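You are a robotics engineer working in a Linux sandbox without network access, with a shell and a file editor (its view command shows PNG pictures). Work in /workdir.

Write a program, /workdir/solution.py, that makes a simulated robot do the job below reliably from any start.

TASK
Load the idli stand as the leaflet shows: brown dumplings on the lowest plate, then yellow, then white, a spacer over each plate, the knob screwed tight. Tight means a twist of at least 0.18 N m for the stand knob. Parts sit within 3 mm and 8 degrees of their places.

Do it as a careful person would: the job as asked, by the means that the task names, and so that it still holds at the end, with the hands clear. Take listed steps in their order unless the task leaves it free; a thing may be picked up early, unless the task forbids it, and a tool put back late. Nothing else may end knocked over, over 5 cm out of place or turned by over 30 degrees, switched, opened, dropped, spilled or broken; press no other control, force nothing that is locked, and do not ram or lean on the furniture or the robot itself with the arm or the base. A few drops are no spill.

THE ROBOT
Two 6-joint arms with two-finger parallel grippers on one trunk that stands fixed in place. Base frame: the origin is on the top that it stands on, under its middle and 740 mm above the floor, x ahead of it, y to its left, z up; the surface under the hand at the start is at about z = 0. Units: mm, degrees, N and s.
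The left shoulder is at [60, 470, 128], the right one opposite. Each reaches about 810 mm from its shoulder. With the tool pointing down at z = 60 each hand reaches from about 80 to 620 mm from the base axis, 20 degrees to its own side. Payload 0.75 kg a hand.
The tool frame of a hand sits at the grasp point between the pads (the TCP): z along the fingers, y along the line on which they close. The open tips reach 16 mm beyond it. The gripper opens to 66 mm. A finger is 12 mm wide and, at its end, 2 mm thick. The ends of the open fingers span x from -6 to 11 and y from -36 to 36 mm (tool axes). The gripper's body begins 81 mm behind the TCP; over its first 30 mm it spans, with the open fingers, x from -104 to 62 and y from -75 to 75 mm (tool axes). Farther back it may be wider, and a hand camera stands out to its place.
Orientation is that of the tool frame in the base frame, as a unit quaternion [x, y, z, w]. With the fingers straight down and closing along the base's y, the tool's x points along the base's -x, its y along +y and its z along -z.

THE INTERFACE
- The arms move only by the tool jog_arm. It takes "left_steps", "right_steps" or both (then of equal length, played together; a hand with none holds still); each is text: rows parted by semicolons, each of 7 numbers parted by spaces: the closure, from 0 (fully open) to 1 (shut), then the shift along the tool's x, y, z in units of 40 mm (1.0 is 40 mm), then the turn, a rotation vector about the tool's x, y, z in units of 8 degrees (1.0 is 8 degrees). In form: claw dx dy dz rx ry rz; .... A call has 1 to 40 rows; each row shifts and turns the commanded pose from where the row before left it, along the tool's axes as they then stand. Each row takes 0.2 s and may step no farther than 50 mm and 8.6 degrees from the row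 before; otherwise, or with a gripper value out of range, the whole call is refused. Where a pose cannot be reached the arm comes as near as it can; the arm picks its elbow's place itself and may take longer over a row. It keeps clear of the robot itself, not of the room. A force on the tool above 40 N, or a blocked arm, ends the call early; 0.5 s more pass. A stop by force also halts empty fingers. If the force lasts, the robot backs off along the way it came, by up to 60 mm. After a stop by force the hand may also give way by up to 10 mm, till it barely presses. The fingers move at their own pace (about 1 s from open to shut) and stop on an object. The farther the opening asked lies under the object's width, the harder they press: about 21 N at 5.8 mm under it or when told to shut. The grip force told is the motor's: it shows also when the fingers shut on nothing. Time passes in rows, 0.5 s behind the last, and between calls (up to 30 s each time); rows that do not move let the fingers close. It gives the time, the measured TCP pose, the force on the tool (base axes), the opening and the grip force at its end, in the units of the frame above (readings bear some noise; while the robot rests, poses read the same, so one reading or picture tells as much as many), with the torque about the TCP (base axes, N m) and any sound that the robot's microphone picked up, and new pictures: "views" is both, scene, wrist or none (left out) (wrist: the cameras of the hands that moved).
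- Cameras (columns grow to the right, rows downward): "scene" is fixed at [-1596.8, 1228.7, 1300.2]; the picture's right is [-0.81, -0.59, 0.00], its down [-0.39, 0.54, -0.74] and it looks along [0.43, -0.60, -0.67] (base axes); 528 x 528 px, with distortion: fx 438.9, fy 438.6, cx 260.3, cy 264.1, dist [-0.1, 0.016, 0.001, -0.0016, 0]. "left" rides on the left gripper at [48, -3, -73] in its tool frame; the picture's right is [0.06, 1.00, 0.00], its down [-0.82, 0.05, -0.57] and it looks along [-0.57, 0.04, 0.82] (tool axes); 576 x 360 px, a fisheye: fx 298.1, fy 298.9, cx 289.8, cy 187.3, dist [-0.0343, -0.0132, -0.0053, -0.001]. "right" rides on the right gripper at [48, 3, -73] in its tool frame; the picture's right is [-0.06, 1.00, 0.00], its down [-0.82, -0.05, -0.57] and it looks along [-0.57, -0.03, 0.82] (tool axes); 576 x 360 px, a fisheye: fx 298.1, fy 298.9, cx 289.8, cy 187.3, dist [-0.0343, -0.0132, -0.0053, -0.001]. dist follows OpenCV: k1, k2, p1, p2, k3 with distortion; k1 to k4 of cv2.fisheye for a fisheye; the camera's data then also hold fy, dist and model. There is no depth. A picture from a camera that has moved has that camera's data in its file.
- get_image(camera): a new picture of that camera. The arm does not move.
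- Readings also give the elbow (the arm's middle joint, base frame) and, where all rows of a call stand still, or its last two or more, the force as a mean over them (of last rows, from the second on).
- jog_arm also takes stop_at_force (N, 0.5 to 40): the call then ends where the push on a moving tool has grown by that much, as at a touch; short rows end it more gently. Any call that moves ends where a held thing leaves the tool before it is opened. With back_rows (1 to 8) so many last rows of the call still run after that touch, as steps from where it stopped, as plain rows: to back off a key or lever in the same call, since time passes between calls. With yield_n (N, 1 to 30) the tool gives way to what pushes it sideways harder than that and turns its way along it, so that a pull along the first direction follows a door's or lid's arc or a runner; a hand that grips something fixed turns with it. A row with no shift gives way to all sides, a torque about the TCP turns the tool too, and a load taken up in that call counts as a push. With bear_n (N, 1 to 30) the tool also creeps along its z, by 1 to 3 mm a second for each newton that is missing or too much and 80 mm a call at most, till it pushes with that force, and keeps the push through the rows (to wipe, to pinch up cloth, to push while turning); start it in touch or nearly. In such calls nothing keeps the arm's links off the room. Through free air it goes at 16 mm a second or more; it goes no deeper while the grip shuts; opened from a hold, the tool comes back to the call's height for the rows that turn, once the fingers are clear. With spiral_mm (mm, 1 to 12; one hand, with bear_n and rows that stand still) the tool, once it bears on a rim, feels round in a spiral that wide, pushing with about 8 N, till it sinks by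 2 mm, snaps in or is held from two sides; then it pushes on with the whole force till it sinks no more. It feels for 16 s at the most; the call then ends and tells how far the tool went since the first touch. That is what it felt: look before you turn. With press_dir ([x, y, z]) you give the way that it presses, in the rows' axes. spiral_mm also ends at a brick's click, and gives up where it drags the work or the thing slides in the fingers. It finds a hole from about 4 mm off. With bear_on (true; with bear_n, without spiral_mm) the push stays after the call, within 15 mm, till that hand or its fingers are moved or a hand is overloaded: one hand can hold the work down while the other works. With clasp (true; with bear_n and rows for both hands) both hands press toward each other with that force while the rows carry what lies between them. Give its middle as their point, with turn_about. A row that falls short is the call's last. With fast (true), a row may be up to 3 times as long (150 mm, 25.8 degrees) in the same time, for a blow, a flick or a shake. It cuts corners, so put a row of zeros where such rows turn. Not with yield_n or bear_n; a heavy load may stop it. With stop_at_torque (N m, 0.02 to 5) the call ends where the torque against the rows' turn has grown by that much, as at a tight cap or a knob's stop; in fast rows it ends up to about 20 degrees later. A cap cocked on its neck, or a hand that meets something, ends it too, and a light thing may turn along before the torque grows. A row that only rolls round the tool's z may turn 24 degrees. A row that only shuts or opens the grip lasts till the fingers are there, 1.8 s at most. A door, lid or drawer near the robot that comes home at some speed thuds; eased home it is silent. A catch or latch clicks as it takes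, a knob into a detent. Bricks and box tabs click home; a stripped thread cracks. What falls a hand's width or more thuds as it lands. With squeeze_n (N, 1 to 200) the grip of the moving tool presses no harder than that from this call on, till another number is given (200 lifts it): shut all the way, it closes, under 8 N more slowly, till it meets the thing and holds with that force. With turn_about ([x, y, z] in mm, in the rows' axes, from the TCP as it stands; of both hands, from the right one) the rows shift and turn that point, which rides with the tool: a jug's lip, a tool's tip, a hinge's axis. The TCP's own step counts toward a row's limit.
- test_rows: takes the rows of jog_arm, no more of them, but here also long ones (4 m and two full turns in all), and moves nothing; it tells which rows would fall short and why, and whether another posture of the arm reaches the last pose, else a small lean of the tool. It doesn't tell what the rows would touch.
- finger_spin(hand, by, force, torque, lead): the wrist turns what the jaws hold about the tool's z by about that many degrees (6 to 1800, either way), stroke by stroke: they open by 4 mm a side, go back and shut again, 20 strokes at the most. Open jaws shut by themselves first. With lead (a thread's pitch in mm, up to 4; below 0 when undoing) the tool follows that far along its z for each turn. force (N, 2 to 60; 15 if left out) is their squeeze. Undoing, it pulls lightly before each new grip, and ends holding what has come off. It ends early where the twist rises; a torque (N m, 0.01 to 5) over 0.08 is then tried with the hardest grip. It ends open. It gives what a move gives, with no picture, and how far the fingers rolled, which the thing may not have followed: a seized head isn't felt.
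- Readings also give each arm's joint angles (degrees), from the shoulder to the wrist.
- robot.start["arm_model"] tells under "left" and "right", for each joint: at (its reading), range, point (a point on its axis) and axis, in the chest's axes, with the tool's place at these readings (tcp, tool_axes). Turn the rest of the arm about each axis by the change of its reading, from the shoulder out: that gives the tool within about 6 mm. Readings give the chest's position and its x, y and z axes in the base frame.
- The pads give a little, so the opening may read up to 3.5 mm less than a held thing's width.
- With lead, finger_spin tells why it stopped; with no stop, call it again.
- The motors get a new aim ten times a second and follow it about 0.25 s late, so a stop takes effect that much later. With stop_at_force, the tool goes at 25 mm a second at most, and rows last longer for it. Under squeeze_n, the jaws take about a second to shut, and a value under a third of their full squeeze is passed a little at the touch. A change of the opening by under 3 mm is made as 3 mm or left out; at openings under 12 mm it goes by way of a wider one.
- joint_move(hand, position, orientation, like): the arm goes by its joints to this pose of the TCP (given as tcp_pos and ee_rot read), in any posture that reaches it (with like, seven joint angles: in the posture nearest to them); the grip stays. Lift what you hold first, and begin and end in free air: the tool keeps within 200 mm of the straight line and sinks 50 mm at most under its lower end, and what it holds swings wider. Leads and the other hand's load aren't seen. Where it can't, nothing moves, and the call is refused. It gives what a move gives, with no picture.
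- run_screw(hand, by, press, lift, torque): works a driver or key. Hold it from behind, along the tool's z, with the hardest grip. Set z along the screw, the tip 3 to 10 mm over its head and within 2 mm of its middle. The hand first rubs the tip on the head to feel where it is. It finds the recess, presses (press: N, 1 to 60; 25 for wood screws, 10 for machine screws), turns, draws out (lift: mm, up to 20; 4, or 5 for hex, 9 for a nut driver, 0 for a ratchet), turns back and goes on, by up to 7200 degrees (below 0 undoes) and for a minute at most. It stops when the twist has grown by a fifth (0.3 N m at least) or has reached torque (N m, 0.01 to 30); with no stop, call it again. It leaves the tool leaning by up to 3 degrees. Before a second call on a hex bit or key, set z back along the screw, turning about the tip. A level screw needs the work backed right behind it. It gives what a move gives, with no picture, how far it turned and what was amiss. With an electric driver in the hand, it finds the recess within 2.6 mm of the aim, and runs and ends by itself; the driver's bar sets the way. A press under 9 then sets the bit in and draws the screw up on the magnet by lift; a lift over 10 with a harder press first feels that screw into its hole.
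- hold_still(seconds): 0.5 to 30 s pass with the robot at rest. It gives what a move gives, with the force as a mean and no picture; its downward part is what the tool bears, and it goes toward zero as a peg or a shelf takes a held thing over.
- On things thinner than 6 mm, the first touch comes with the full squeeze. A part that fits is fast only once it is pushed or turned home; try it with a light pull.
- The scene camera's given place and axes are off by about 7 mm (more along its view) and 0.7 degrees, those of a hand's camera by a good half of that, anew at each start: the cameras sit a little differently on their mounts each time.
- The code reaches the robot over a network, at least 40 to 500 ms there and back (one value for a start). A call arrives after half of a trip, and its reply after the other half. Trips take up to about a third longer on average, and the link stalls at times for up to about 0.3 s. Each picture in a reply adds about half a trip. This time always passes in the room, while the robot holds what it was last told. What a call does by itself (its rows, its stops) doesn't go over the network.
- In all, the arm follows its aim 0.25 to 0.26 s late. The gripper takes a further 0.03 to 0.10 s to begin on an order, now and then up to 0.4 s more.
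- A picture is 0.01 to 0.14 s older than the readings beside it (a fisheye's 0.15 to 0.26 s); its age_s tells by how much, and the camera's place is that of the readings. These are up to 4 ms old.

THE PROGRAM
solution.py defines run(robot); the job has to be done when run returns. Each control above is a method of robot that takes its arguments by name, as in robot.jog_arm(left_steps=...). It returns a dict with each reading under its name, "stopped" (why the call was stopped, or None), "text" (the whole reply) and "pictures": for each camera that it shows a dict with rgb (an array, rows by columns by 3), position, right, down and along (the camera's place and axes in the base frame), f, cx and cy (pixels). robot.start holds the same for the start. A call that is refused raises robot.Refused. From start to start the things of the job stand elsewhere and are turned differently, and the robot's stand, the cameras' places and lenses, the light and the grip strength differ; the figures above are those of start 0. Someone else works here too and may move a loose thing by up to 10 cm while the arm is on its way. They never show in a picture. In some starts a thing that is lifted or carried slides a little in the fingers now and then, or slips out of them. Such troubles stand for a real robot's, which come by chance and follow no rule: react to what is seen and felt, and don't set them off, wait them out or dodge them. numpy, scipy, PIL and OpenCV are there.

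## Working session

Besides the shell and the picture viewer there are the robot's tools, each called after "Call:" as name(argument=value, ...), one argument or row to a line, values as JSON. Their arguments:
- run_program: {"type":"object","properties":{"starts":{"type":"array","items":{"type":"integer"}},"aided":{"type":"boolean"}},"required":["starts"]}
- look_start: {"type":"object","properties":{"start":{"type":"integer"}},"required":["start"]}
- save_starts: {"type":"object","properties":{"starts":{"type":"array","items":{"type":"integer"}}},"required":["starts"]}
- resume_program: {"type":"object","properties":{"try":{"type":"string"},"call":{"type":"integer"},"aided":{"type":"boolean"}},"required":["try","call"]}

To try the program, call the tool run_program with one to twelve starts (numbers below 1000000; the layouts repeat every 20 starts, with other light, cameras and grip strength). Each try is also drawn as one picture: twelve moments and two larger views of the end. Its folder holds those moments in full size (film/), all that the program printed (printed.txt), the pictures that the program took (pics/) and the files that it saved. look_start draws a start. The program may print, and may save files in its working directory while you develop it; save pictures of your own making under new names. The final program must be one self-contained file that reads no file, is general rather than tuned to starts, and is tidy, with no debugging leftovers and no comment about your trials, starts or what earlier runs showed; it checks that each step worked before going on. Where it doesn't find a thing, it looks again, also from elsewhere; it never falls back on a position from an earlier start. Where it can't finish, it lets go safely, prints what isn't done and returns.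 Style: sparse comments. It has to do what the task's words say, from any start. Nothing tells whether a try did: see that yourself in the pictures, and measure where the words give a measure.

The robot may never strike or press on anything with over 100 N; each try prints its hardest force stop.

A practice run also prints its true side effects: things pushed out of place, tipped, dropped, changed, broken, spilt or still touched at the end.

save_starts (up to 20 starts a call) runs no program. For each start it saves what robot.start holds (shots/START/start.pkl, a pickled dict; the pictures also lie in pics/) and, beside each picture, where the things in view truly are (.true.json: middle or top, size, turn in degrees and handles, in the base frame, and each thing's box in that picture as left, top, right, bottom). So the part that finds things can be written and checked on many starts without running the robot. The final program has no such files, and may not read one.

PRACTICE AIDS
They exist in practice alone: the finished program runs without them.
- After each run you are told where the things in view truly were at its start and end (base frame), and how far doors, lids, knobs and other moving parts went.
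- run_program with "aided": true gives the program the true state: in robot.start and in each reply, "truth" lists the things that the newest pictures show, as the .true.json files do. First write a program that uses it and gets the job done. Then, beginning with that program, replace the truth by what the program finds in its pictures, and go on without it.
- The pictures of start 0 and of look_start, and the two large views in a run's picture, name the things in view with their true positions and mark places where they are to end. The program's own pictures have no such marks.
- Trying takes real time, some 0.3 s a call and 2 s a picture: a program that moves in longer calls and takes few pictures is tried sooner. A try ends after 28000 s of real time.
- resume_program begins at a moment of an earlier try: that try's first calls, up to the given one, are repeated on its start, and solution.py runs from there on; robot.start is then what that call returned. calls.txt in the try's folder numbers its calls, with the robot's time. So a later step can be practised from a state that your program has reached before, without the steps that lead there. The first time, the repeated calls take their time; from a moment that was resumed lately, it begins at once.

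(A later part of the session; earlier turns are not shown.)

```bash
cd /workdir; cat src/h_scene.py
```

```text
# ---------------------------------------------------------------- the bench

TRUNK = [(0, 0, 58, 100), (0, 0, 28, 900)]
PARK = {"left": np.array([250.0, 330, 250, -35, 0]), "right": np.array([250.0, -330, 250, 35, 0])}
SEEN_BY = {"left": ("finger", "plate", "stand"), "right": ("finger", "plate", "stand", "dumpling", "spacer", "knob")}
FINDERS = {"plate": lambda view, foot: [found[0] for found in plates_in(view, foot)],
           "dumpling": dumplings_in, "spacer": spacers_in, "knob": knobs_in}
HEADINGS = np.arange(-220.0, 221.0, 5.0)


class Bench:
    """What is known of the things on the bench, and the ways to look at them and to move among them."""

    def __init__(self, robot):
        self.robot = robot
        self.left, self.right = Arm(robot, "left"), Arm(robot, "right")
        self.loose, self.stack, self.views = [], [], []
        self.leaflet = 465.0

    def all(self, kind):
        return [thing for thing in self.loose if thing.kind == kind]

    @property
    def top(self):
        """The highest plate on the stand, or the bare stand."""
        return [thing for thing in self.stack if thing.kind in ("stand", "plate")][-1]

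    def axis(self, z):
        return np.r_[self.stack[0].p[:2], z]

    def other(self, arm):
        return self.left if arm is self.right else self.right

    def room(self, without=()):
        posts = [(*thing.p[:2], radius, thing.p[2] + top) for thing in self.loose + self.stack if thing not in without
                 for radius, top in POST[thing.kind]]
        if not self.stack and not self.all("stand") and not self.right.hold:
            posts.append((340, -30, 190, ROD_TOP))
        return Room(posts + TRUNK, self.leaflet)

    def travel(self, arm, goal, without=()):
        room, hand = self.room(without), hand_points(arm.width, arm.hold.load if arm.hold else None)
        route = room.route(arm, arm.stance(), np.array(goal, float), hand)
        if route is None:
            raise Trouble("no free way for the %s hand" % arm.side)
        dbg('route', arm.side, len(route), np.array(goal))
        for start, end in zip(route, route[1:]):
            gap = room.clearance(arm, arm.line(start, end), hand).min()
            arm.go(end, np.clip(7 * gap, 80, 150 if arm.hold else 200))

    def viewpoint(self, arm, target, heading, pitch, distance):
        """The free stance nearest to the wish from which the target shows in the open part of the picture."""
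        grid = np.stack(np.meshgrid([0, -15, 15, -35, 35], [0, 6, -6, 12, 20, 30, 40], [0, 25, 50, 90, 140, -30], [0, 7, 14, -7]), -1).reshape(-1, 4)
        grid = grid[np.argsort(np.abs(grid) @ [1 / 15, 1 / 6, 1 / 25, 1 / 8])]
        headings, pitches, distances, slants = (grid + [heading, pitch, distance, 21]).T
        offsets = distances[:, None] * turn(1, np.radians(-slants))[..., 2] + [48, 0, -73]
        stances = np.c_[target - np.einsum("nij,nj->ni", facing(headings, pitches), offsets), headings, pitches]
        room, hand = self.room(), hand_points(FULL_OPEN)
        for stance in stances[in_range(arm.joints(stances)) & (stances[:, 2] > target[2] + 75)]:
            if room.clearance(arm, arm.joints(stance), hand)[0] > 22:
                return stance
        raise Trouble("no place for the %s hand to look from" % arm.side)

    def look_at(self, arm, target, heading, pitch, distance):
        if arm.closure and not arm.hold:
            arm.grip(FULL_OPEN)
        self.travel(arm, self.viewpoint(arm, np.array(target, float), heading, pitch, distance))
        return arm.look()

    def merits(self, arm, kind, p, without, rise):
        """How well each pitch and heading suits a grip on a thing at p that is also to be raised."""
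        grip = GRIP[kind]
        grasps = grasp_at(kind, p, HEADINGS, np.array(grip.pitches)[:, None]).reshape(-1, 5)
        raised = grasps + rise * RAISE
        if rise > 60:
            grasps[:, 2] = np.maximum(grasps[:, 2], ROD_TOP - 100)
        q = arm.joints(np.array([grasps, ahead(grasps, -grip.approach), raised]))
        fit = in_range(q).all(0) & (np.abs(np.diff(q, axis=0)) < 1.3).all((0, 2)) & (np.abs(grasps[:, 3] - np.degrees(q[0, :, 0])) < 175)
        room = self.room(without)
        room.posts = room.posts[(norm(room.posts[:, :2] - p[:2], axis=1) < 260) & (room.posts[:, 3] > p[2] + 11)]
        merit = np.full(len(grasps), -np.inf)
        if fit.any():
            gap = np.min([room.clearance(arm, angles[fit], hand_points(grip.wide - 6), floor=-10) for angles in q], 0)
            degrees = np.degrees(q[:, fit])
            strain = (np.maximum(30 - degrees[..., 4], 0) / 5 + np.maximum(np.abs(degrees[..., 2] - 82) - 54, 0) / 5
                      + np.abs(degrees[..., 3]) / 40 + np.abs(degrees[..., 5]) / 90).max(0)
            merit[fit] = np.where(gap > 6, np.minimum(gap, 16) - strain, -np.inf)
        return merit.reshape(-1, len(HEADINGS)) - 0.2 * np.arange(len(grip.pitches))[:, None]

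    def choose(self, arm, thing, target, rise):
        """Headings for taking a thing and for setting it at the target, and the pitch for both."""
        threaded = [] if thing.kind == "dumpling" else self.stack[:1]
        take = self.merits(arm, thing.kind, thing.p, [thing], 45)
        put = self.merits(arm, thing.kind, target.p, [thing, *threaded], rise)
        total = take[:, :, None] + put[:, None, :]
        twist = HEADINGS - HEADINGS[:, None]
        if thing.kind in ("plate", "stand"):
            total[:, np.abs(wrap(twist + thing.yaw - target.yaw, 120 if thing.kind == "plate" else 720)) > 2.6] = -np.inf
        k, i, j = np.unravel_index((total - np.abs(twist) / 120).argmax(), total.shape)
        dbg('choose', arm.side, thing.kind, take[k, i], put[k, j], HEADINGS[i], HEADINGS[j], GRIP[thing.kind].pitches[k])
        if not np.isfinite(total[k, i, j]):
            raise Trouble("the %s hand has no good grip on the %s" % (arm.side, thing.kind))
        return HEADINGS[i], HEADINGS[j], GRIP[thing.kind].pitches[k]

    def survey(self):
        calibration = Calibration([self.left, self.right])

        def study(arm, target, heading, pitch, distance):
            self.views.append(self.look_at(arm, target, heading, pitch, distance))
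            calibration.study(self.views[-1], 27, SEEN_BY[arm.side])
            calibration.solve()
            self.loose = calibration.believed(1)

        for arm in (self.left, self.right):
            arm.follow(np.linspace(arm.q, arm.joints(PARK[arm.side]), 30)[1:], 200)
            arm.learn(np.abs(arm.way) > 0.9, 0.6)
        study(self.left, (270, 310, 16), -10, -20, 320)
        study(self.left, (340, 180, 16), -50, -15, 320)
        study(self.left, (330, -20, 0), -60, 5, 320)
        plates = sorted((t.p for t in self.all("plate")), key=lambda p: p[1]) or [np.array([320.0, 250, 4])]
        for k, offset, pitch in ((0, -15, 30), (0, -60, -20), (1, 25, 20), (2, 75, 0), (2, -40, -25)):
            p = plates[k % len(plates)]
            study(self.left, p, bearing(p - SHOULDER["left"]) + offset, pitch, 185)
        self.travel(self.left, PARK["left"])
        study(self.right, (290, -290, 20), 0, -20, 320)
        study(self.right, (400, -270, 20), 0, -15, 300)
        middle = np.median([t.p for t in self.all("dumpling")] or [(310, -275, 4)], 0)
        for shift, heading, pitch in (((110, -30, 0), -65, -5), ((20, 50, 0), 20, 0), ((100, 0, 0), 65, 15), ((90, -20, 0), 100, -20)):
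            study(self.right, middle + shift, heading, pitch, 200)
        study(self.right, (280, 140, 0), 80, 20, 300)
        study(self.right, (330, -20, 0), 65, 5, 310)
        calibration.marks, calibration.sightings = [], []
        for view in self.views:
            view.update()
            calibration.study(view, 8, SEEN_BY[view.arm.side])
        calibration.solve()
        self.loose = calibration.believed(2)
        self.stack = self.all("stand")
        self.loose = [t for t in self.loose if t.kind != "stand"]
        self.loose = [t for t in self.loose if t.kind != "dumpling" or all(norm(t.p - k.p) > 20 for k in self.all("knob"))]
        self.leaflet = np.median([t.p[0] for t in self.all("spacer")] or [420]) + 45

    def bare(self, points):
        """Whether most pictures show at these points the colour that the table has round the stand."""
        ring = np.vstack([values[seen, 1:] for values, seen in (view.sample(self.axis(0) + circle(72)) for view in self.views)])
        samples = [view.sample(points) for view in self.views]
        votes = sum(seen * np.where(norm(values[..., 1:] - np.median(ring, 0), axis=-1) < 0.3, 1, -1) for values, seen in samples)
        return (votes > 0) | (norm(points - self.axis(0), axis=-1) < 66)

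    def sight(self, view):
        """The top plate or the bare stand as a view shows it, or None."""
        top = self.top
        z, radius, part = (2, 60, OUTLINE["stand"][0]) if top.kind == "stand" else (SHEET, 76, circle(76, SHEET, 96))
        found = fit_outline(view, top, [2, 2, 0, 0, 0, 0], [part])
        if found.score < 0.7:
            for middle, _ in round_things(view, top.p[2] + z, radius, False, 0.25)[:4]:
                if norm((middle - top.p)[:2]) < 125 and abs(tint(view, middle + circle(0.75 * radius))[1]) < 0.25:
                    other = fit_outline(view, Thing(top.kind, middle - z * UP, top.R), [2, 2, 0, 0, 0, 0], [part])
                    found = other if other.score > found.score + 0.1 else found
        holes = top.kind == "plate" and fit_holes(view, found)
        if not holes and (found.score < 0.55 or found.seen < 0.3):
            dbg('no sight', view.arm.side, found.score, found.seen)
            return None
        if holes and holes.score > 8 and holes.p[2] > top.p[2] + 5:
            raise Trouble("the plate is not down on its seat")
        if top.kind == "plate":
            start = Thing("plate", [*(holes or found).p[:2], top.p[2]], turn(2, np.radians((holes or found).yaw)))
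            found = fit_outline(view, start, [1, 1, 0, 1.2, 1.2, 1])
        dbg('sight', view.arm.side, top.kind, found.p - top.p, found.score, found.seen, found.yaw, holes and int(holes.score), tr(found))
        return found

    def shift_stack(self, shift):
        for thing in self.stack:
            thing.p[:2] += shift[:2]

    def note_top(self, view):
        """Take the stand's place from a view, if that shows it."""
        found, top = self.sight(view), self.top
        if found:
            self.shift_stack(found.at(14 * UP) - self.axis(0))
            top.p, top.R = found.p, found.R
        return bool(found)

    def locate(self, arm):
        """Look at the stand from close by and note where it is."""
        for offset, pitch, distance in ((0, 0, 240), (-35, 0, 320), (35, -10, 340)):
            heading = bearing(self.top.p - SHOULDER[arm.side]) + offset
            if self.note_top(self.look_at(arm, self.top.p, heading, pitch, distance)):
                return
        raise Trouble("the stand is not to be seen")

    def stand_by(self, arm):
        """Put an idle hand where it has the stand in view."""
        target = self.top.p
        self.watched = self.sight(self.look_at(arm, target, bearing(target - SHOULDER[arm.side]), 22, 370))

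    def watch(self, arm):
        """Follow the stand with the idle hand's camera; gives how far it has moved."""
        found = self.sight(arm.look())
        if not found or not self.watched or norm(found.p - self.watched.p) < 1.5:
            return 0.0
        shift, self.watched = found.p - self.watched.p, found
        self.shift_stack(shift)
        return norm(shift[:2])
```

```bash
cd /workdir; cat src/i_job.py
```

```text
# ---------------------------------------------------------------- the job

LAYERS = ("brown", "yellow", "white")
FIRST_SEAT, STOREY, KNOB_SEAT = 20.0, 50.0, 170.0
NEAR_ENOUGH = 485.0
PROBES = [(0, 0), (0, 0)] + [p[:2] for p in circle(2.2, 0, 4)] + [p[:2] for p in circle(3.5, 0, 6, 30)]


class Job(Bench):
    def refind(self, view, thing):
        """A loose thing as a close view shows it, or None."""
        if thing.kind == "plate":
            found = fit_outline(view, thing, [2, 2, 0, 0, 0, 2])
            dbg('refind plate', found.score, found.seen, fit_holes(view, found) and fit_holes(view, found).score)
            return found if found.score > 0.55 else None
        if thing.kind == "stand":
            found = fit_outline(view, thing, [1.5, 1.5, 0, 0, 0, 0], [lathe((100, 4), (ROD_TOP, 4))])
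            dbg('rod', found.p - thing.p, found.score, found.seen)
            return thing if found.score > 0.5 else None
        found = fit_outline(view, thing, [2, 2, 0, 0, 0, 8 * (thing.kind == "knob")])
        dbg('refind', thing.kind, found.p - thing.p, found.score, found.seen, tr(found))
        return found if found.score > 0.6 else None

    def grasp(self, arm, thing, stance):
        grip = GRIP[thing.kind]
        arm.go(stance, 90)
        arm.settle(1.0)
        arm.grip(0, grip.squeeze)
        dbg('shut', arm.width, arm.miss())
        if not grip.least < arm.width < grip.most:
            raise Trouble("the fingers missed the %s" % thing.kind)
        arm.hold = Hold(arm, thing)

    def take(self, arm, thing, target, rise, lift=45.0):
        """Pick a thing up in a grip that suits the target; gives the heading for setting it down."""
        grip = GRIP[thing.kind]
        heading, then, pitch = self.choose(arm, thing, target, rise)
        if thing.kind == "knob":
            heading += wrap(thing.yaw + 22.5 - heading, 45)
        arm.grip(grip.wide)
        self.travel(arm, ahead(grasp_at(thing.kind, thing.p, heading, pitch), -max(grip.approach, 65)))
        view = arm.look()
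        found = self.refind(view, thing)
        if not found:
            near = [t for t in FINDERS[thing.kind](view, thing.p[2]) if norm(t.p - thing.p) < 15] if thing.kind != "stand" else []
            if not near:
                raise Trouble("the %s is not where it was" % thing.kind)
            found = near[0]
        dbg('found', thing.kind, found.p - thing.p, found.score, tr(found))
        thing.p[:2], thing.R = found.p[:2], found.R
        grasp = grasp_at(thing.kind, thing.p, heading, pitch)
        self.grasp(arm, thing, grasp)
        if thing in self.loose:
            self.loose.remove(thing)
        arm.go(grasp + lift * RAISE, 80)
        arm.learn(np.abs(arm.way) > 0.9, 0.6)
        if thing.kind != "stand":
            arm.hold.measure()
        return then

    def leave(self, arm, p):
        """Open the fingers and draw them back; gives the thing that now stands at p."""
        thing, grip = arm.hold.thing(), GRIP[arm.hold.kind]
        dbg('leave', thing.kind, thing.p - p, 'miss', arm.miss(), tr(thing))
        thing.p, thing.R = np.array(p, float), turn(2, np.radians(thing.yaw))
        arm.grip(grip.loose)
        arm.hold = None
        arm.go(ahead(arm.stance(), -grip.approach), 80)
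        arm.learn(np.abs(arm.way) > 0.9, 0.5)
        return thing

    def bring_stand(self):
        """Set the stand nearer to the right arm if that can't reach all over it."""
        arm, stand = self.right, self.stack[0]
        self.locate(arm)
        if norm((stand.p - SHOULDER["right"])[:2]) < NEAR_ENOUGH and stand.p[0] > 275:
            return
        grid = np.stack(np.meshgrid(np.arange(100, 500, 4.0), np.arange(-260, 200, 4.0), [0.0]), -1)[:, :, 0]
        free = 4 * ndimage.distance_transform_edt(self.bare(grid))
        far = norm((grid - SHOULDER["right"])[..., :2], axis=-1)
        cost = norm(grid - stand.p, axis=-1) + 8 * np.maximum(far - NEAR_ENOUGH + 15, 0) + 4 * np.maximum(290 - grid[..., 0], 0)
        cost = np.where(free < 61, np.inf, cost + 10 * np.maximum(68 - free, 0) + np.maximum(80 - free, 0))
        place = grid.reshape(-1, 3)[cost.argmin()]
        dbg('place', stand.p, place, far.ravel()[cost.argmin()], free.ravel()[cost.argmin()])
        heading = self.take(arm, stand, Thing("stand", place), 20, lift=28)
        arm.go(arm.hold.stance(place + 20 * UP, heading), 70)
        arm.settle(2.0)
        arm.go(arm.hold.stance(place - 5 * UP, heading), 30)
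        self.stack = [self.leave(arm, place)]
        self.locate(arm)

    def best_yaw(self):
        """The first plate's yaw at which the right hand gets best into the wells of the two low plates."""
        angles = np.arange(0, 360, 15)
        merits = np.array([[self.merits(self.right, "dumpling", self.axis(FIRST_SEAT + STOREY * storey + 2) + 41 * level(angle), [], 35).max()
                            for angle in angles + 60 * (1 - storey)] for storey in (0, 1)])
        worst = merits.reshape(6, -1).min(0)
        dbg('yaws', worst)
        return angles[(worst - np.abs(wrap(angles[:8], 120)) / 100).argmax()]

    def probe(self, arm, tip):
        """Lower the held part gently from over the rod's tip; tells whether the rod went in."""
        arm.go(tip, 50)
        arm.settle(0.7, 1.5)
        tip = arm.stance()
        before = arm.miss()
        for depth in (14, 19, 24):
            arm.go(tip - depth * RAISE, 30, free=False)
            dbg('probe', depth, before, arm.miss(), arm.hold.thing().p[2], tr(arm.hold.thing()), tr(self.stack[0]))
            if arm.hold.thing().p[2] < ROD_TOP - 5:
                return True
            if arm.miss()[2] > 10:
                break
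        arm.go(tip + 10 * RAISE, 50)
        return False

    def thread(self, arm, heading, seat, yaw=None):
        """Slide the held plate or spacer down the rod."""
        hold = arm.hold

        def over(z):
            twist = 0 if yaw is None else wrap(yaw - hold.thing().yaw + arm.stance()[3] - heading, 120)
            return hold.stance(self.axis(z), heading + twist)

        self.travel(arm, over(ROD_TOP + 16))
        for offset in PROBES:
            hold.measure()
            if self.watch(self.other(arm)) > 10 or abs(over(0)[3] - arm.stance()[3]) > 4:
                self.travel(arm, over(ROD_TOP + 16))
            if self.probe(arm, over(ROD_TOP + 5) + [*offset, 0, 0, 0]):
                break
        else:
            raise Trouble("the %s doesn't go on the rod" % hold.kind)
        for z in (max(ROD_TOP - 45, seat), seat):
            arm.go(over(z), 80, free=False)
            dbg('down', arm.miss())
            if arm.miss()[2] > 16:
                arm.go(over(ROD_TOP + 16), 60)
                raise Trouble("the %s sticks on the rod" % hold.kind)
            hold.measure()
        for _ in range(2):
            gap, twist = hold.thing().p[2] - seat, over(0)[3] - arm.stance()[3]
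            if gap > 2 or abs(twist) > 2:
                arm.go(over(seat - min(arm.miss()[2], 10)), 40, free=False)
        self.stack.append(self.leave(arm, self.axis(seat)))

    def add_plate(self, storey):
        arm, seat = self.left, FIRST_SEAT + STOREY * storey
        self.stand_by(self.right)
        self.locate(arm)
        yaw = self.top.yaw + 60 if storey else self.best_yaw()
        plate = min(self.all("plate"), key=lambda thing: norm(thing.p - self.axis(0)))
        heading = self.take(arm, plate, Thing("plate", self.axis(seat), turn(2, np.radians(yaw))), ROD_TOP + 16 - seat)
        self.thread(arm, heading, seat, yaw)
        self.stand_by(arm)
        self.locate(self.right)

    def add_dumpling(self, colour, well):
        arm, plate = self.right, self.top
        dumpling = max((thing for thing in self.all("dumpling") if self.colour(thing) == colour), key=lambda thing: thing.p[1])
        heading = self.take(arm, dumpling, Thing("dumpling", plate.at(well)), 35)
        self.travel(arm, arm.hold.stance(plate.at(well) + 32 * UP, heading))
        self.note_top(arm.hold.measure())
        for _ in range(4):
            arm.go(arm.hold.stance(plate.at(well) + 2 * UP, heading), 45)
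            arm.settle(0.7, 2.0)
            pitch = arm.stance()[4]
            dumpling = self.leave(arm, plate.at(well))
            view = arm.look()
            self.note_top(view)
            dumpling = self.refind(view, Thing("dumpling", plate.at(well), plate.R)) or dumpling
            dbg('RESULT', colour, dumpling.p - plate.at(well), seated(dumpling, plate))
            if norm(dumpling.p - plate.at(well)) < 1.8:
                break
            self.grasp(arm, dumpling, grasp_at("dumpling", dumpling.p + UP, heading, pitch))
            arm.go(arm.stance() + 14 * RAISE, 45)
        self.stack.append(dumpling)

    def add_spacer(self):
        arm, seat = self.right, self.top.p[2] + HUB_TOP
        spacer = max(self.all("spacer"), key=lambda thing: thing.p[1])
        heading = self.take(arm, spacer, Thing("spacer", self.axis(seat)), ROD_TOP + 16 - seat)
        self.thread(arm, heading, seat)
        self.refind(arm.look(), self.stack[-1])

    def add_knob(self):
        arm = self.right
        self.locate(arm)
        heading = self.take(arm, self.all("knob")[0], Thing("knob", self.axis(KNOB_SEAT)), 30)
        hold = arm.hold
        self.travel(arm, hold.stance(self.axis(ROD_TOP + 16), heading))
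        self.sight(hold.measure())
        self.watch(self.left)
        tip = hold.stance(self.axis(ROD_TOP + 3), heading)
        arm.go(tip, 50)
        arm.settle(0.6)
        for depth in (6, 10):
            arm.go(tip - depth * RAISE, 25, free=False)
            dbg('knob down', arm.miss(), hold.thing().p, tr(hold.thing()), tr(self.stack[0]))
        self.travel(self.left, PARK["left"])
        def show(tag):
            arm.note(self.robot.hold_still(seconds=0.5))
            m = arm.reply['right_moment']
            self.robot.get_image(camera='right')
            dbg(tag, arm.width, 'q6', np.degrees(arm.q[5]), np.degrees(arm.command[5]), 'miss', arm.miss(), 'z', arm.pose()[0][2], m, arm.reply['right_mean force'],
                [(t['name'][5:], t['centre'], t['yaw'], t['tilt']) for t in REC.truth if 'stand' in t['name'] or 'plate' in t['name'] and t['centre'][2] > 120])
        def roll(angle, **options):
            count = int(abs(angle) / 15) + 1
            rows = "; ".join(["%.4f 0 0 0 0 0 %.4f" % (arm.closure, angle / count / 8)] * count)
            arm.note(self.robot.jog_arm(right_steps=rows, **options))
            step = np.radians(angle) * np.eye(6)[5]
            arm.command, arm.goal = arm.command + step, arm.goal + step
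            if arm.reply['stopped']:
                dbg(arm.reply['stopped'], arm.reply['right_moment'], np.degrees(arm.q[5]))
                arm.restart()
                return True
        show('start')
        arm.go(tip - 15 * RAISE, 25, free=False)
        show('pressed')
        for k in range(12):
            stopped = roll(135 - np.degrees(arm.goal[5]), stop_at_torque=0.2)
            show('stroke')
            if stopped:
                break
            arm.grip(44)
            roll(-270)
            arm.go(arm.stance() - 0.9 * RAISE, 25, free=False)
            arm.grip(0)
            show('shut')
        for k in range(8):
            roll(1.5)
            show('more')
        arm.restart()
        self.stack.append(self.leave(arm, self.axis(KNOB_SEAT)))

    def colour(self, dumpling):
        return min(self.shades, key=lambda name: norm((self.shades[name] - dumpling.shade) * [0.25, 1, 0.6]))

    def work(self):
        self.survey()
        gauge(self.loose)
        REC.log[0][2]['errors'] = {'left': self.left.errors, 'right': self.right.errors}
        shades = sorted((thing.shade for thing in self.all("dumpling")), key=lambda shade: shade[2])
        rest = sorted(shades[3:], key=lambda shade: shade[1] - 0.25 * shade[0])
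        self.shades = {"yellow": np.median(shades[:3], 0), "white": np.median(rest[:3], 0), "brown": np.median(rest[-3:], 0)}
        self.bring_stand()
        self.load()

    def load(self):
        while len(self.stack) < 17:
            snap(self)
            storey, count = divmod(len(self.stack) - 1, 5)
            if storey == 3:
                self.add_knob()
            elif count == 0:
                self.add_plate(storey)
            elif count < 4:
                empty = [well for well in WELLS if all(norm(self.top.at(well) - thing.p) > 15 for thing in self.stack[-count:][1 if count == 1 else 0:])]
                self.add_dumpling(LAYERS[storey], max(empty, key=lambda well: norm(self.top.at(well) - SHOULDER["right"])))
            else:
                for offset, pitch, distance in ((0, -18, 190), (-50, -10, 190), (40, -5, 230)):
                    self.sight(self.look_at(self.right, self.top.p + 15 * UP, bearing(self.top.p - SHOULDER["right"]) + offset, pitch, distance))
                self.add_spacer()
        self.locate(self.right)
```

```bash
cd /workdir; cat dev/mk.sh; cat dev/res.sh; cat dev/show.sh; cat dev/ed.py; ls dev; cat dev/x3.py; cat dev/rec.py; cat dev/lib.py
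```

```text
#!/bin/bash
cd /workdir; cat src/*.py dev/rec.py dev/$1.py > solution.py; python3 -m py_compile solution.py && echo built $1
#!/bin/bash
# res.sh RUN CALL 'python code using job'
cd /workdir; python3 - "$@" <<'P'
import sys,pickle,base64
run,call=sys.argv[1],int(sys.argv[2]); code=sys.argv[3] if len(sys.argv)>3 else 'job.load()'
blob=base64.b64encode(pickle.load(open(f'runs/{run}/snaps.pkl','rb'))[call]).decode()
body='\n'.join('    '+l for l in code.split('\n'))
open('dev/xr.py','w').write(f'def _go(r):\n    job = restore(r, "{blob}", {call})\n{body}\ndef run(robot): dev_run(robot, _go)\n')
P
dev/mk.sh xr
#!/bin/bash
grep -v -e ' route ' /workdir/runs/$1/dbg.txt | sed 's/np.float64//g; s/array//g; s/  */ /g; s/\[ /[/g; s/ \]/]/g' | sed "s, \.00\?\b,,g" | cut -c1-${2:-190}
def sub(f,*pairs):
    f='/workdir/src/'+f if '/' not in f else f
    s=open(f).read()
    for a,b in zip(pairs[::2],pairs[1::2]):
        assert s.count(a)==1,(f,s.count(a),a)
        s=s.replace(a,b)
    open(f,'w').write(s)
base.py
cal1.pkl
cal1.py
cal2.pkl
cal2.py
cal3.py
cals007.pkl
e1.py
e2.py
e3.py
e4.py
e5.py
e_.py
ed.py
fr1.py
holes.py
kin.py
lib.py
mk.sh
mont.py
rec.py
res.sh
show.sh
t1.py
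t10.py
t11.py
t12.py
t13.py
t14.py
t15.py
t16.py
t17.py
t18.py
t19.py
t2.py
t20.py
t21.py
t22.py
t23.py
t24.py
t25.py
t26.py
t27.py
t3.py
t4.py
t5.py
t6.pkl
t6.py
t7.py
t8.py
t9.py
x1.py
x2.py
x3.py
x4.py
x5.py
xr.py
def run(robot): dev_run(robot, lambda r: Job(r).work())
import pickle as _pickle, time as _time, traceback as _tb
class Rec:
    def __init__(s, robot):
        s.r = robot; s.start = robot.start; s.Refused = robot.Refused; s.log = [('start', {}, robot.start)]; s.t = 0; s.base = 0; s.truth = robot.start.get('truth')
    def __getattr__(s, n):
        f = getattr(s.r, n)
        def g(**kw):
            d = f(**kw); s.log.append((n, kw, d)); s.t = d.get('t', s.t); s.truth = d.get('truth') or s.truth; return d
        return g
    def save(s): _pickle.dump(s.log, open('log.pkl', 'wb'))
_out = []
def dbg(*a):
    line = ' '.join(np.array2string(np.asarray(x), precision=2, suppress_small=True, max_line_width=200) if isinstance(x, np.ndarray) else ('%.2f' % x if isinstance(x, float) else str(x)) for x in a)
    _out.append('%3d %6.1f %s' % (len(REC.log) - 1, REC.t, line) if REC else line)
REC = None
def dev_run(robot, fn):
    global REC
    REC = Rec(robot)
    try: fn(REC)
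    except Exception: dbg(_tb.format_exc()); print(_tb.format_exc()[-600:])
    finally:
        REC.save(); open('dbg.txt', 'w').write('\n'.join(_out) + '\n')
_MID = {'stand': 92, 'plate': 14, 'spacer': 11, 'knob': 11.5, 'dumpling': 18.7}
_G = [1 + 0j, 0j]
def _kind(t): return next((k for k in ('knob', 'stand', 'plate', 'spacer', 'dumpling') if k in t['name']), None)
def _mine(t):
    c = _G[0] * complex(*t['centre'][:2]) + _G[1]; return np.array([c.real, c.imag, t['centre'][2]])
def gauge(things):
    first = {}
    for n, kw, d in REC.log:
        for t in d.get('truth') or []: first[(t['name'], tuple(t['centre']))] = t
    A = []
    for th in things:
        T = [t for t in first.values() if _kind(t) == th.kind]
        if T:
            t = min(T, key=lambda t: norm(np.array(t['centre'][:2]) - th.p[:2]))
            if norm(np.array(t['centre'][:2]) - th.p[:2]) < 14: A.append((complex(*t['centre'][:2]), complex(*th.p[:2])))
    if len(A) > 3:
        A = np.array(A); _G[:] = np.linalg.lstsq(np.c_[A[:, 0], np.ones(len(A))], A[:, 1], rcond=None)[0]
    dbg('survey', {k: sum(t.kind == k for t in things) for k in _MID}, 'matched', len(A))
def tr(thing):
    T = [t for t in REC.truth or [] if _kind(t) == thing.kind]
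    c = thing.at([0, 0, _MID[thing.kind]])
    if not T: return 'T?'
    t = min(T, key=lambda t: norm(_mine(t) - c)); e = _mine(t) - c
    yaw = ' y%.0f' % wrap(t['yaw'] + 90 - thing.yaw + np.degrees(np.angle(_G[0])), 120) if thing.kind == 'plate' else ''
    return 'T(%.1f %.1f %.1f%s t%d)' % (*e, yaw, t['tilt']) if norm(e) < 130 else 'T?'
def seated(d, plate):
    try:
        T = REC.truth
        D = min((t for t in T if 'dumpl' in t['name']), key=lambda t: norm(np.array(t['centre']) - d.p - [0, 0, 19]))
        P = min((t for t in T if 'plate' in t['name']), key=lambda t: norm(np.array(t['centre']) - plate.p - [0, 0, 14]))
        W = np.array(P['centre']) + WELLS @ turn(2, np.radians(P['yaw'] + 90)).T
        e = min((np.array(D['centre']) - w for w in W), key=norm)
        return '%s off %.1f %.1f z %d tilt %d' % (D['name'][:5], e[0], e[1], D['centre'][2], D['tilt'])
    except Exception: return '?'
_snaps = {}
def _plain(t): return t and dict(vars(t))
def _thing(d):
    if not d: return None
    t = Thing(d['kind'], d['p']); vars(t).update(d); return t
def snap(job):
    if job.left.hold or job.right.hold: return
    state = {k: v for k, v in vars(job).items() if k not in ('robot', 'left', 'right', 'views', 'loose', 'stack', 'watched', 'calibration')}
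    _snaps[len(REC.log) - 1 + REC.base] = _pickle.dumps(dict(state=state, G=list(_G), loose=[_plain(t) for t in job.loose], stack=[_plain(t) for t in job.stack], watched=_plain(getattr(job, 'watched', None)),
        arms={a.side: {k: getattr(a, k) for k in ('errors', 'closure', 'command', 'goal', 'way')} for a in (job.left, job.right)}))
    dbg('SNAP', len(REC.log) - 1 + REC.base, len(job.stack))
    _pickle.dump(_snaps, open('snaps.pkl', 'wb'))
def restore(robot, blob, base):
    import base64
    s = _pickle.loads(base64.b64decode(blob)); job = Job(robot); vars(job).update(s['state']); _G[:] = s['G']; REC.base = base
    job.loose, job.stack, job.watched = [_thing(d) for d in s['loose']], [_thing(d) for d in s['stack']], _thing(s['watched'])
    for a in (job.left, job.right): vars(a).update(s['arms'][a.side])
    REC.log[0][2]['errors'] = {'left': job.left.errors, 'right': job.right.errors}
    return job
import sys, glob, pickle, os
import numpy as np, cv2
np.set_printoptions(precision=2, suppress=True, linewidth=170)
_src = ''.join(open(f).read() for f in sorted(glob.glob('/workdir/src/*.py')))
open('/workdir/tmp/all.py', 'w').write(_src)
def dbg(*a): pass
exec(compile(_src, '/workdir/tmp/all.py', 'exec'))
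class FakeRobot:
    def __init__(s, start): s.start = start
def replay(run, cals=None):
    """-> arms, [(call index, View, truth)]"""
    log = pickle.load(open(f'/workdir/runs/{run}/log.pkl', 'rb'))
    arms = {n: Arm(FakeRobot(log[0][2]), n) for n in ('left', 'right')}; out = []; truth = None
    if cals:
        for n in arms: arms[n].errors = cals[n].copy()
    for i, (n, kw, d) in enumerate(log):
        truth = d.get('truth') or truth
        if 'left_tcp_pos' in d:
            for a in arms.values(): a.note(d)
        for c, p in (d.get('pictures') or {}).items():
            if c != 'scene' and n != 'start':
                v = View(arms[c], p); v.rgb = p['rgb']; v.call = i; v.truth = truth; v.pic = p; out.append(v)
    return arms, out, log
def crop(v, P, half, scale, draw=()):
    c = np.round(v.project(P)).astype(int) if len(P) == 3 else np.array(P, int)
    M = np.array([[scale, 0, (half - c[0] + .5) * scale - .5], [0, scale, (half - c[1] + .5) * scale - .5]], float)
    im = cv2.warpAffine(v.rgb, M, (int(2 * half * scale),) * 2, flags=cv2.INTER_CUBIC)
    for k, pts in enumerate(draw):
        pts = np.atleast_2d(pts); uv = v.project(pts) if pts.shape[1] == 3 else pts
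        for u in uv @ M[:, :2].T + M[:, 2]: cv2.circle(im, (int(u[0] * 8), int(u[1] * 8)), 8, [(255, 0, 0), (0, 255, 255), (255, 0, 255), (0, 0, 255)][k % 4], -1, cv2.LINE_AA, 3)
    return im
def mont(ims, cols, name='m', scale=1):
    ims = list(ims)
    while len(ims) % cols: ims.append(np.zeros_like(ims[0]))
    im = np.vstack([np.hstack(ims[i:i + cols]) for i in range(0, len(ims), cols)])
    if scale != 1: im = cv2.resize(im, None, fx=scale, fy=scale, interpolation=cv2.INTER_AREA)
    cv2.imwrite(f'/workdir/tmp/{name}.png', im[:, :, ::-1])
def circ(c, r, n=24):
    a = np.linspace(0, 2 * np.pi, n, endpoint=False); return np.array(c, float) + r * np.c_[np.cos(a), np.sin(a), 0 * a]
import json
def truth0(start):
    out={}
    for f in glob.glob(f'/workdir/shots/{start%20}/pics/*.true.json'):
        d=json.load(open(f))
        for t in (d if isinstance(d,list) else d.get('things',d)): out[(t['name'],tuple(t['centre']))]=t
    return list(out.values())
```

```bash
cd /workdir; cat dev/t27.py; cat dev/t21.py; cat dev/t18.py; ls runs | tail -50; nproc
```

```text
from t21 import *
import time
def posed(kind,middle,tilt,lean):
    R=turn(2,np.radians(lean))@turn(1,np.radians(tilt)); return Thing(kind,middle-MIDDLE[kind]*R[:,2],R)
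REST={'dumpling':[(0,0)]+[(128,a) for a in range(0,360,30)]+[(55,a) for a in range(0,360,45)],
 'spacer':[(0,0)]+[(90,a) for a in range(0,180,20)],'knob':[(0,0),(0,22),(180,0),(180,22)]+[(90,a) for a in range(0,360,30)]}
def pleats(view,thing):
    if not hasattr(view,'lines'):
        L=view.image[...,0]; L=cv2.GaussianBlur(L,(0,0),1.1)
        xx,yy,xy=(cv2.Sobel(L,-1,i,j)/4 for i,j in ((2,0),(0,2),(1,1)))
        T=cv2.GaussianBlur(cv2.merge([(xx-yy)*(xx+yy),2*xy*(xx+yy),xx*xx+yy*yy+2*xy*xy]),(0,0),1.5)
        view.lines=T[...,:2]/(T[...,2:]+0.004**2)
    prof=[(6,17),(10,18.2),(14,18.3),(18,17.3),(22,15.3),(26,12),(30,7.6),(33,4.6)]
    P=thing.at(lathe(*prof)); a,b=P[:-48],P[48:]
    n=unit(a-thing.middle); face=(n*unit(view.p-a)).sum(1)
    t=unit(view.project(b)-view.project(a)); ways,seen=view.pick(view.project(a),view.lines)
    agree=ways[:,0]*(t[:,1]**2-t[:,0]**2)-ways[:,1]*2*t[:,0]*t[:,1]
    w=seen*np.maximum(face-0.45,0)*np.repeat([r for z,r in prof[:-1]],48)
    return (agree*w).sum()/300
if __name__=='__main__':
  ims=[]
  for s in (10,11,12):
    arms,V,log=load('024_start%d'%s)
    R=[v for v in V if v.arm.side=='right'][-9:]
    T={}
    for v in R:
        for t in v.truth: T[(t['name'],tuple(t['centre']))]=t
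    for t in T.values():
        kind=next((k for k in ('knob','spacer','dumpling') if k in t['name']),None)
        if not kind or (t['tilt']<2 and np.random.rand()<0.5): continue
        c=np.array(t['centre'],float)
        vs=sorted([v for v in R if v.sees(circ(c,22)).all()],key=lambda v:norm(v.p-c))[:3]
        if len(vs)<2: continue
        t0=time.time()
        mid=fit_outline(vs,posed(kind,c-[0,0,4*(t['tilt']<10)],0,0),[3,3,3,0,0,0],[lathe(*[(MIDDLE[kind]+r*np.sin(a),r*np.cos(a)) for r in [{'dumpling':18,'spacer':12,'knob':15}[kind]] for a in np.linspace(-1.5,1.5,13)])]).middle
        F=[fit_outline(vs,posed(kind,mid,*r),[1.5,1.5,1.5,7,7,7],pivot=mid) for r in REST[kind]]
        best=max(F,key=lambda f:f.score); extra=''
        if kind=='dumpling':
            H=[posed(kind,mid,tl,a) for tl in range(0,181,15) for a in np.arange(0,360,15/max(np.sin(np.radians(tl)),0.04))]
            S=np.array([sum(pleats(v,h) for v in vs)/len(vs) for h in H]); h=H[S.argmax()]
            extra='pleats %d %d %.2f upright %.2f'%(h.tilt,bearing(h.R[:,2]),S.max(),S[0])
        print(s,t['name'][:6],t['tilt'],int(t['yaw']),len(vs),'fit %d %d %.2f up %.2f'%(best.tilt,bearing(best.R[:,2]),best.score,F[0].score),best.middle.round(),extra,'%.1fs'%(time.time()-t0))
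        if t['tilt']>2: ims.append(crop(vs[0],mid,40,3,[outline(vs[0],best,OUTLINE[kind],40)[0]]))
  mont(ims,5)
from lib import *
def load(run):
    log=pickle.load(open(f'/workdir/runs/{run}/log.pkl','rb')); return replay(run,log[0][2].get('errors'))
if __name__=='__main__':
  arms,V,log=load('016_start0')
  ims=[]
  for v in V[8:16]:
    D=dumplings_in(v,4.); print(v.call,[(np.round(d.p[:2]).astype(int).tolist(),round(float(d.score),2),round(float(d.seen),2)) for d in D])
    a=v.rgb.copy()
    for d in D: cv2.circle(a,tuple(v.project(d.p+15*UP).astype(int)),3,(255,0,0),-1)
    ims.append(a)
  mont(ims[:6],3,'m',0.8)
  a=arms['right']
  for i in range(168,186):
    n,kw,d=log[i]
    if 'right_tcp_pos' in d and n=='jog_arm': a.note(d); print(i,d['t'],a.pose()[0],d['right_ft_force'],a.width,kw['right_steps'].count(';')+1)
from lib import *
run=sys.argv[1]; calls=[int(a) for a in sys.argv[2:]]
log=pickle.load(open(f'/workdir/runs/{run}/log.pkl','rb'))
arms,V,log=replay(run,log[0][2].get('errors'))
mont([v.rgb for v in V if v.call in calls],3 if len(calls)>4 else 2,'m',0.8 if len(calls)>4 else 1)
002_start0
003_start0
004_start0
004_start2
004_start9
005_start15
006_start15
007_start1
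007_start13
007_start15
007_start18
007_start3
007_start5
007_start7
007_start8
008_start0
009_start0
010_start7
011_start7
012_start7
013_start7
014_start0
015_start0
016_start0
016_start13
016_start19
017_start0
017_start13
018_start13
018_start4
018_start6
019_start6
020_start6
021_start6
022_start6
023_start6
024_start10
024_start11
024_start12
2
```

View /workdir/start0/pics/000_scene.png

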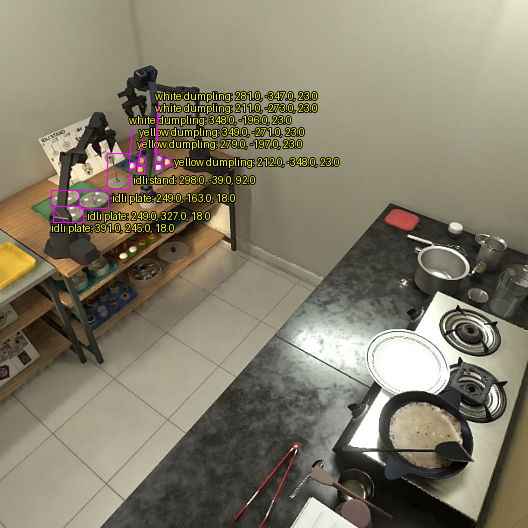

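```bash
cd /workdir; ls; cat dev/x5.py
```

```text
__pycache__
dev
pics
runs
shots
solution.py
src
start0
tmp
def _go(r):
    job = Job(r); job.survey(); gauge(job.loose)
    REC.log[0][2]['errors'] = {'left': job.left.errors, 'right': job.right.errors}
    dice = np.random.default_rng(int(abs(job.loose[0].p[0]) * 100))
    def drop(arm, thing, at, z):
        try:
            heading = job.take(arm, thing, Thing(thing.kind, job.axis(120) + (41 * level(-90) if thing.kind == 'dumpling' else 0)), 35)
            way = unit((job.axis(0) - [*at, 0]))
            job.travel(arm, arm.hold.stance(np.r_[at, z] - 50 * way, heading))
            step = arm.read_R.T @ way * 22 / 40
            rows = "; ".join("%.3f %.4f %.4f %.4f 0 0 0" % (c, *(step * k)) for c, k in ((1, .5), (1, 1), (.3, 1), (.3, .7), (.3, 0), (.3, 0)))
            arm.note(r.jog_arm(**{arm.side + '_steps': rows})); arm.closure = .3; arm.hold = None; arm.note(r.hold_still(seconds=1.5)); arm.restart()
            dbg('dropped', thing.kind, at, z)
            job.loose.append(Thing('ghost', [*at, 10]))
        except Trouble as e:
            dbg('trouble', e); arm.grip(60); arm.hold = None; arm.restart()
    POST['ghost'] = [(35, 35)]
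    R = job.right; s = job.axis(0)
    D = sorted(job.all('dumpling'), key=lambda t: -t.p[1]); S = sorted(job.all('spacer'), key=lambda t: -t.p[1])
    edge = D[0].p[1]
    drop(R, D[0], (190, edge + 95), 170)
    drop(R, D[1], (390, edge + 90), 110)
    drop(R, D[2], (290, edge + 30), 130)
    drop(R, D[3], (220, edge - 10), 70)
    drop(R, D[4], (350, edge - 20), 150)
    drop(R, S[0], (280, edge - 65), 170)
    drop(R, S[1], (150, edge + 20), 110)
    drop(R, S[2], (415, edge - 40), 70)
    drop(R, job.all('knob')[0], (360, edge - 80), 170)
    drop(R, D[8], (260, edge - 140), 100)
    for x, y, h, d in ((290, edge - 80, 40, 300), (290, edge + 50, 55, 300), (220, edge + 30, 90, 200), (380, edge + 30, 20, 200), (300, edge - 60, -20, 200), (350, edge - 60, 80, 200), (220, edge - 40, 10, 200), (380, edge + 60, 70, 200), (240, edge + 60, 30, 200)):
        try: job.look_at(R, (x, y, 10), h, -5, d)
        except Trouble: pass
    job.travel(R, PARK['right'])
    P = sorted(job.all('plate'), key=lambda t: t.p[1]); L = job.left
    drop(L, P[0], P[0].p[:2] + [10, -50], 190)
    drop(L, P[2], P[2].p[:2] + [40, -70], 120)
    for x, y, h, d in ((290, 200, -50, 300), (290, 300, -30, 300), (260, 130, -90, 200), (300, 270, -10, 200)):
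        try: job.look_at(L, (x, y, 10), h, -5, d)
        except Trouble: pass
def run(robot): dev_run(robot, _go)
```

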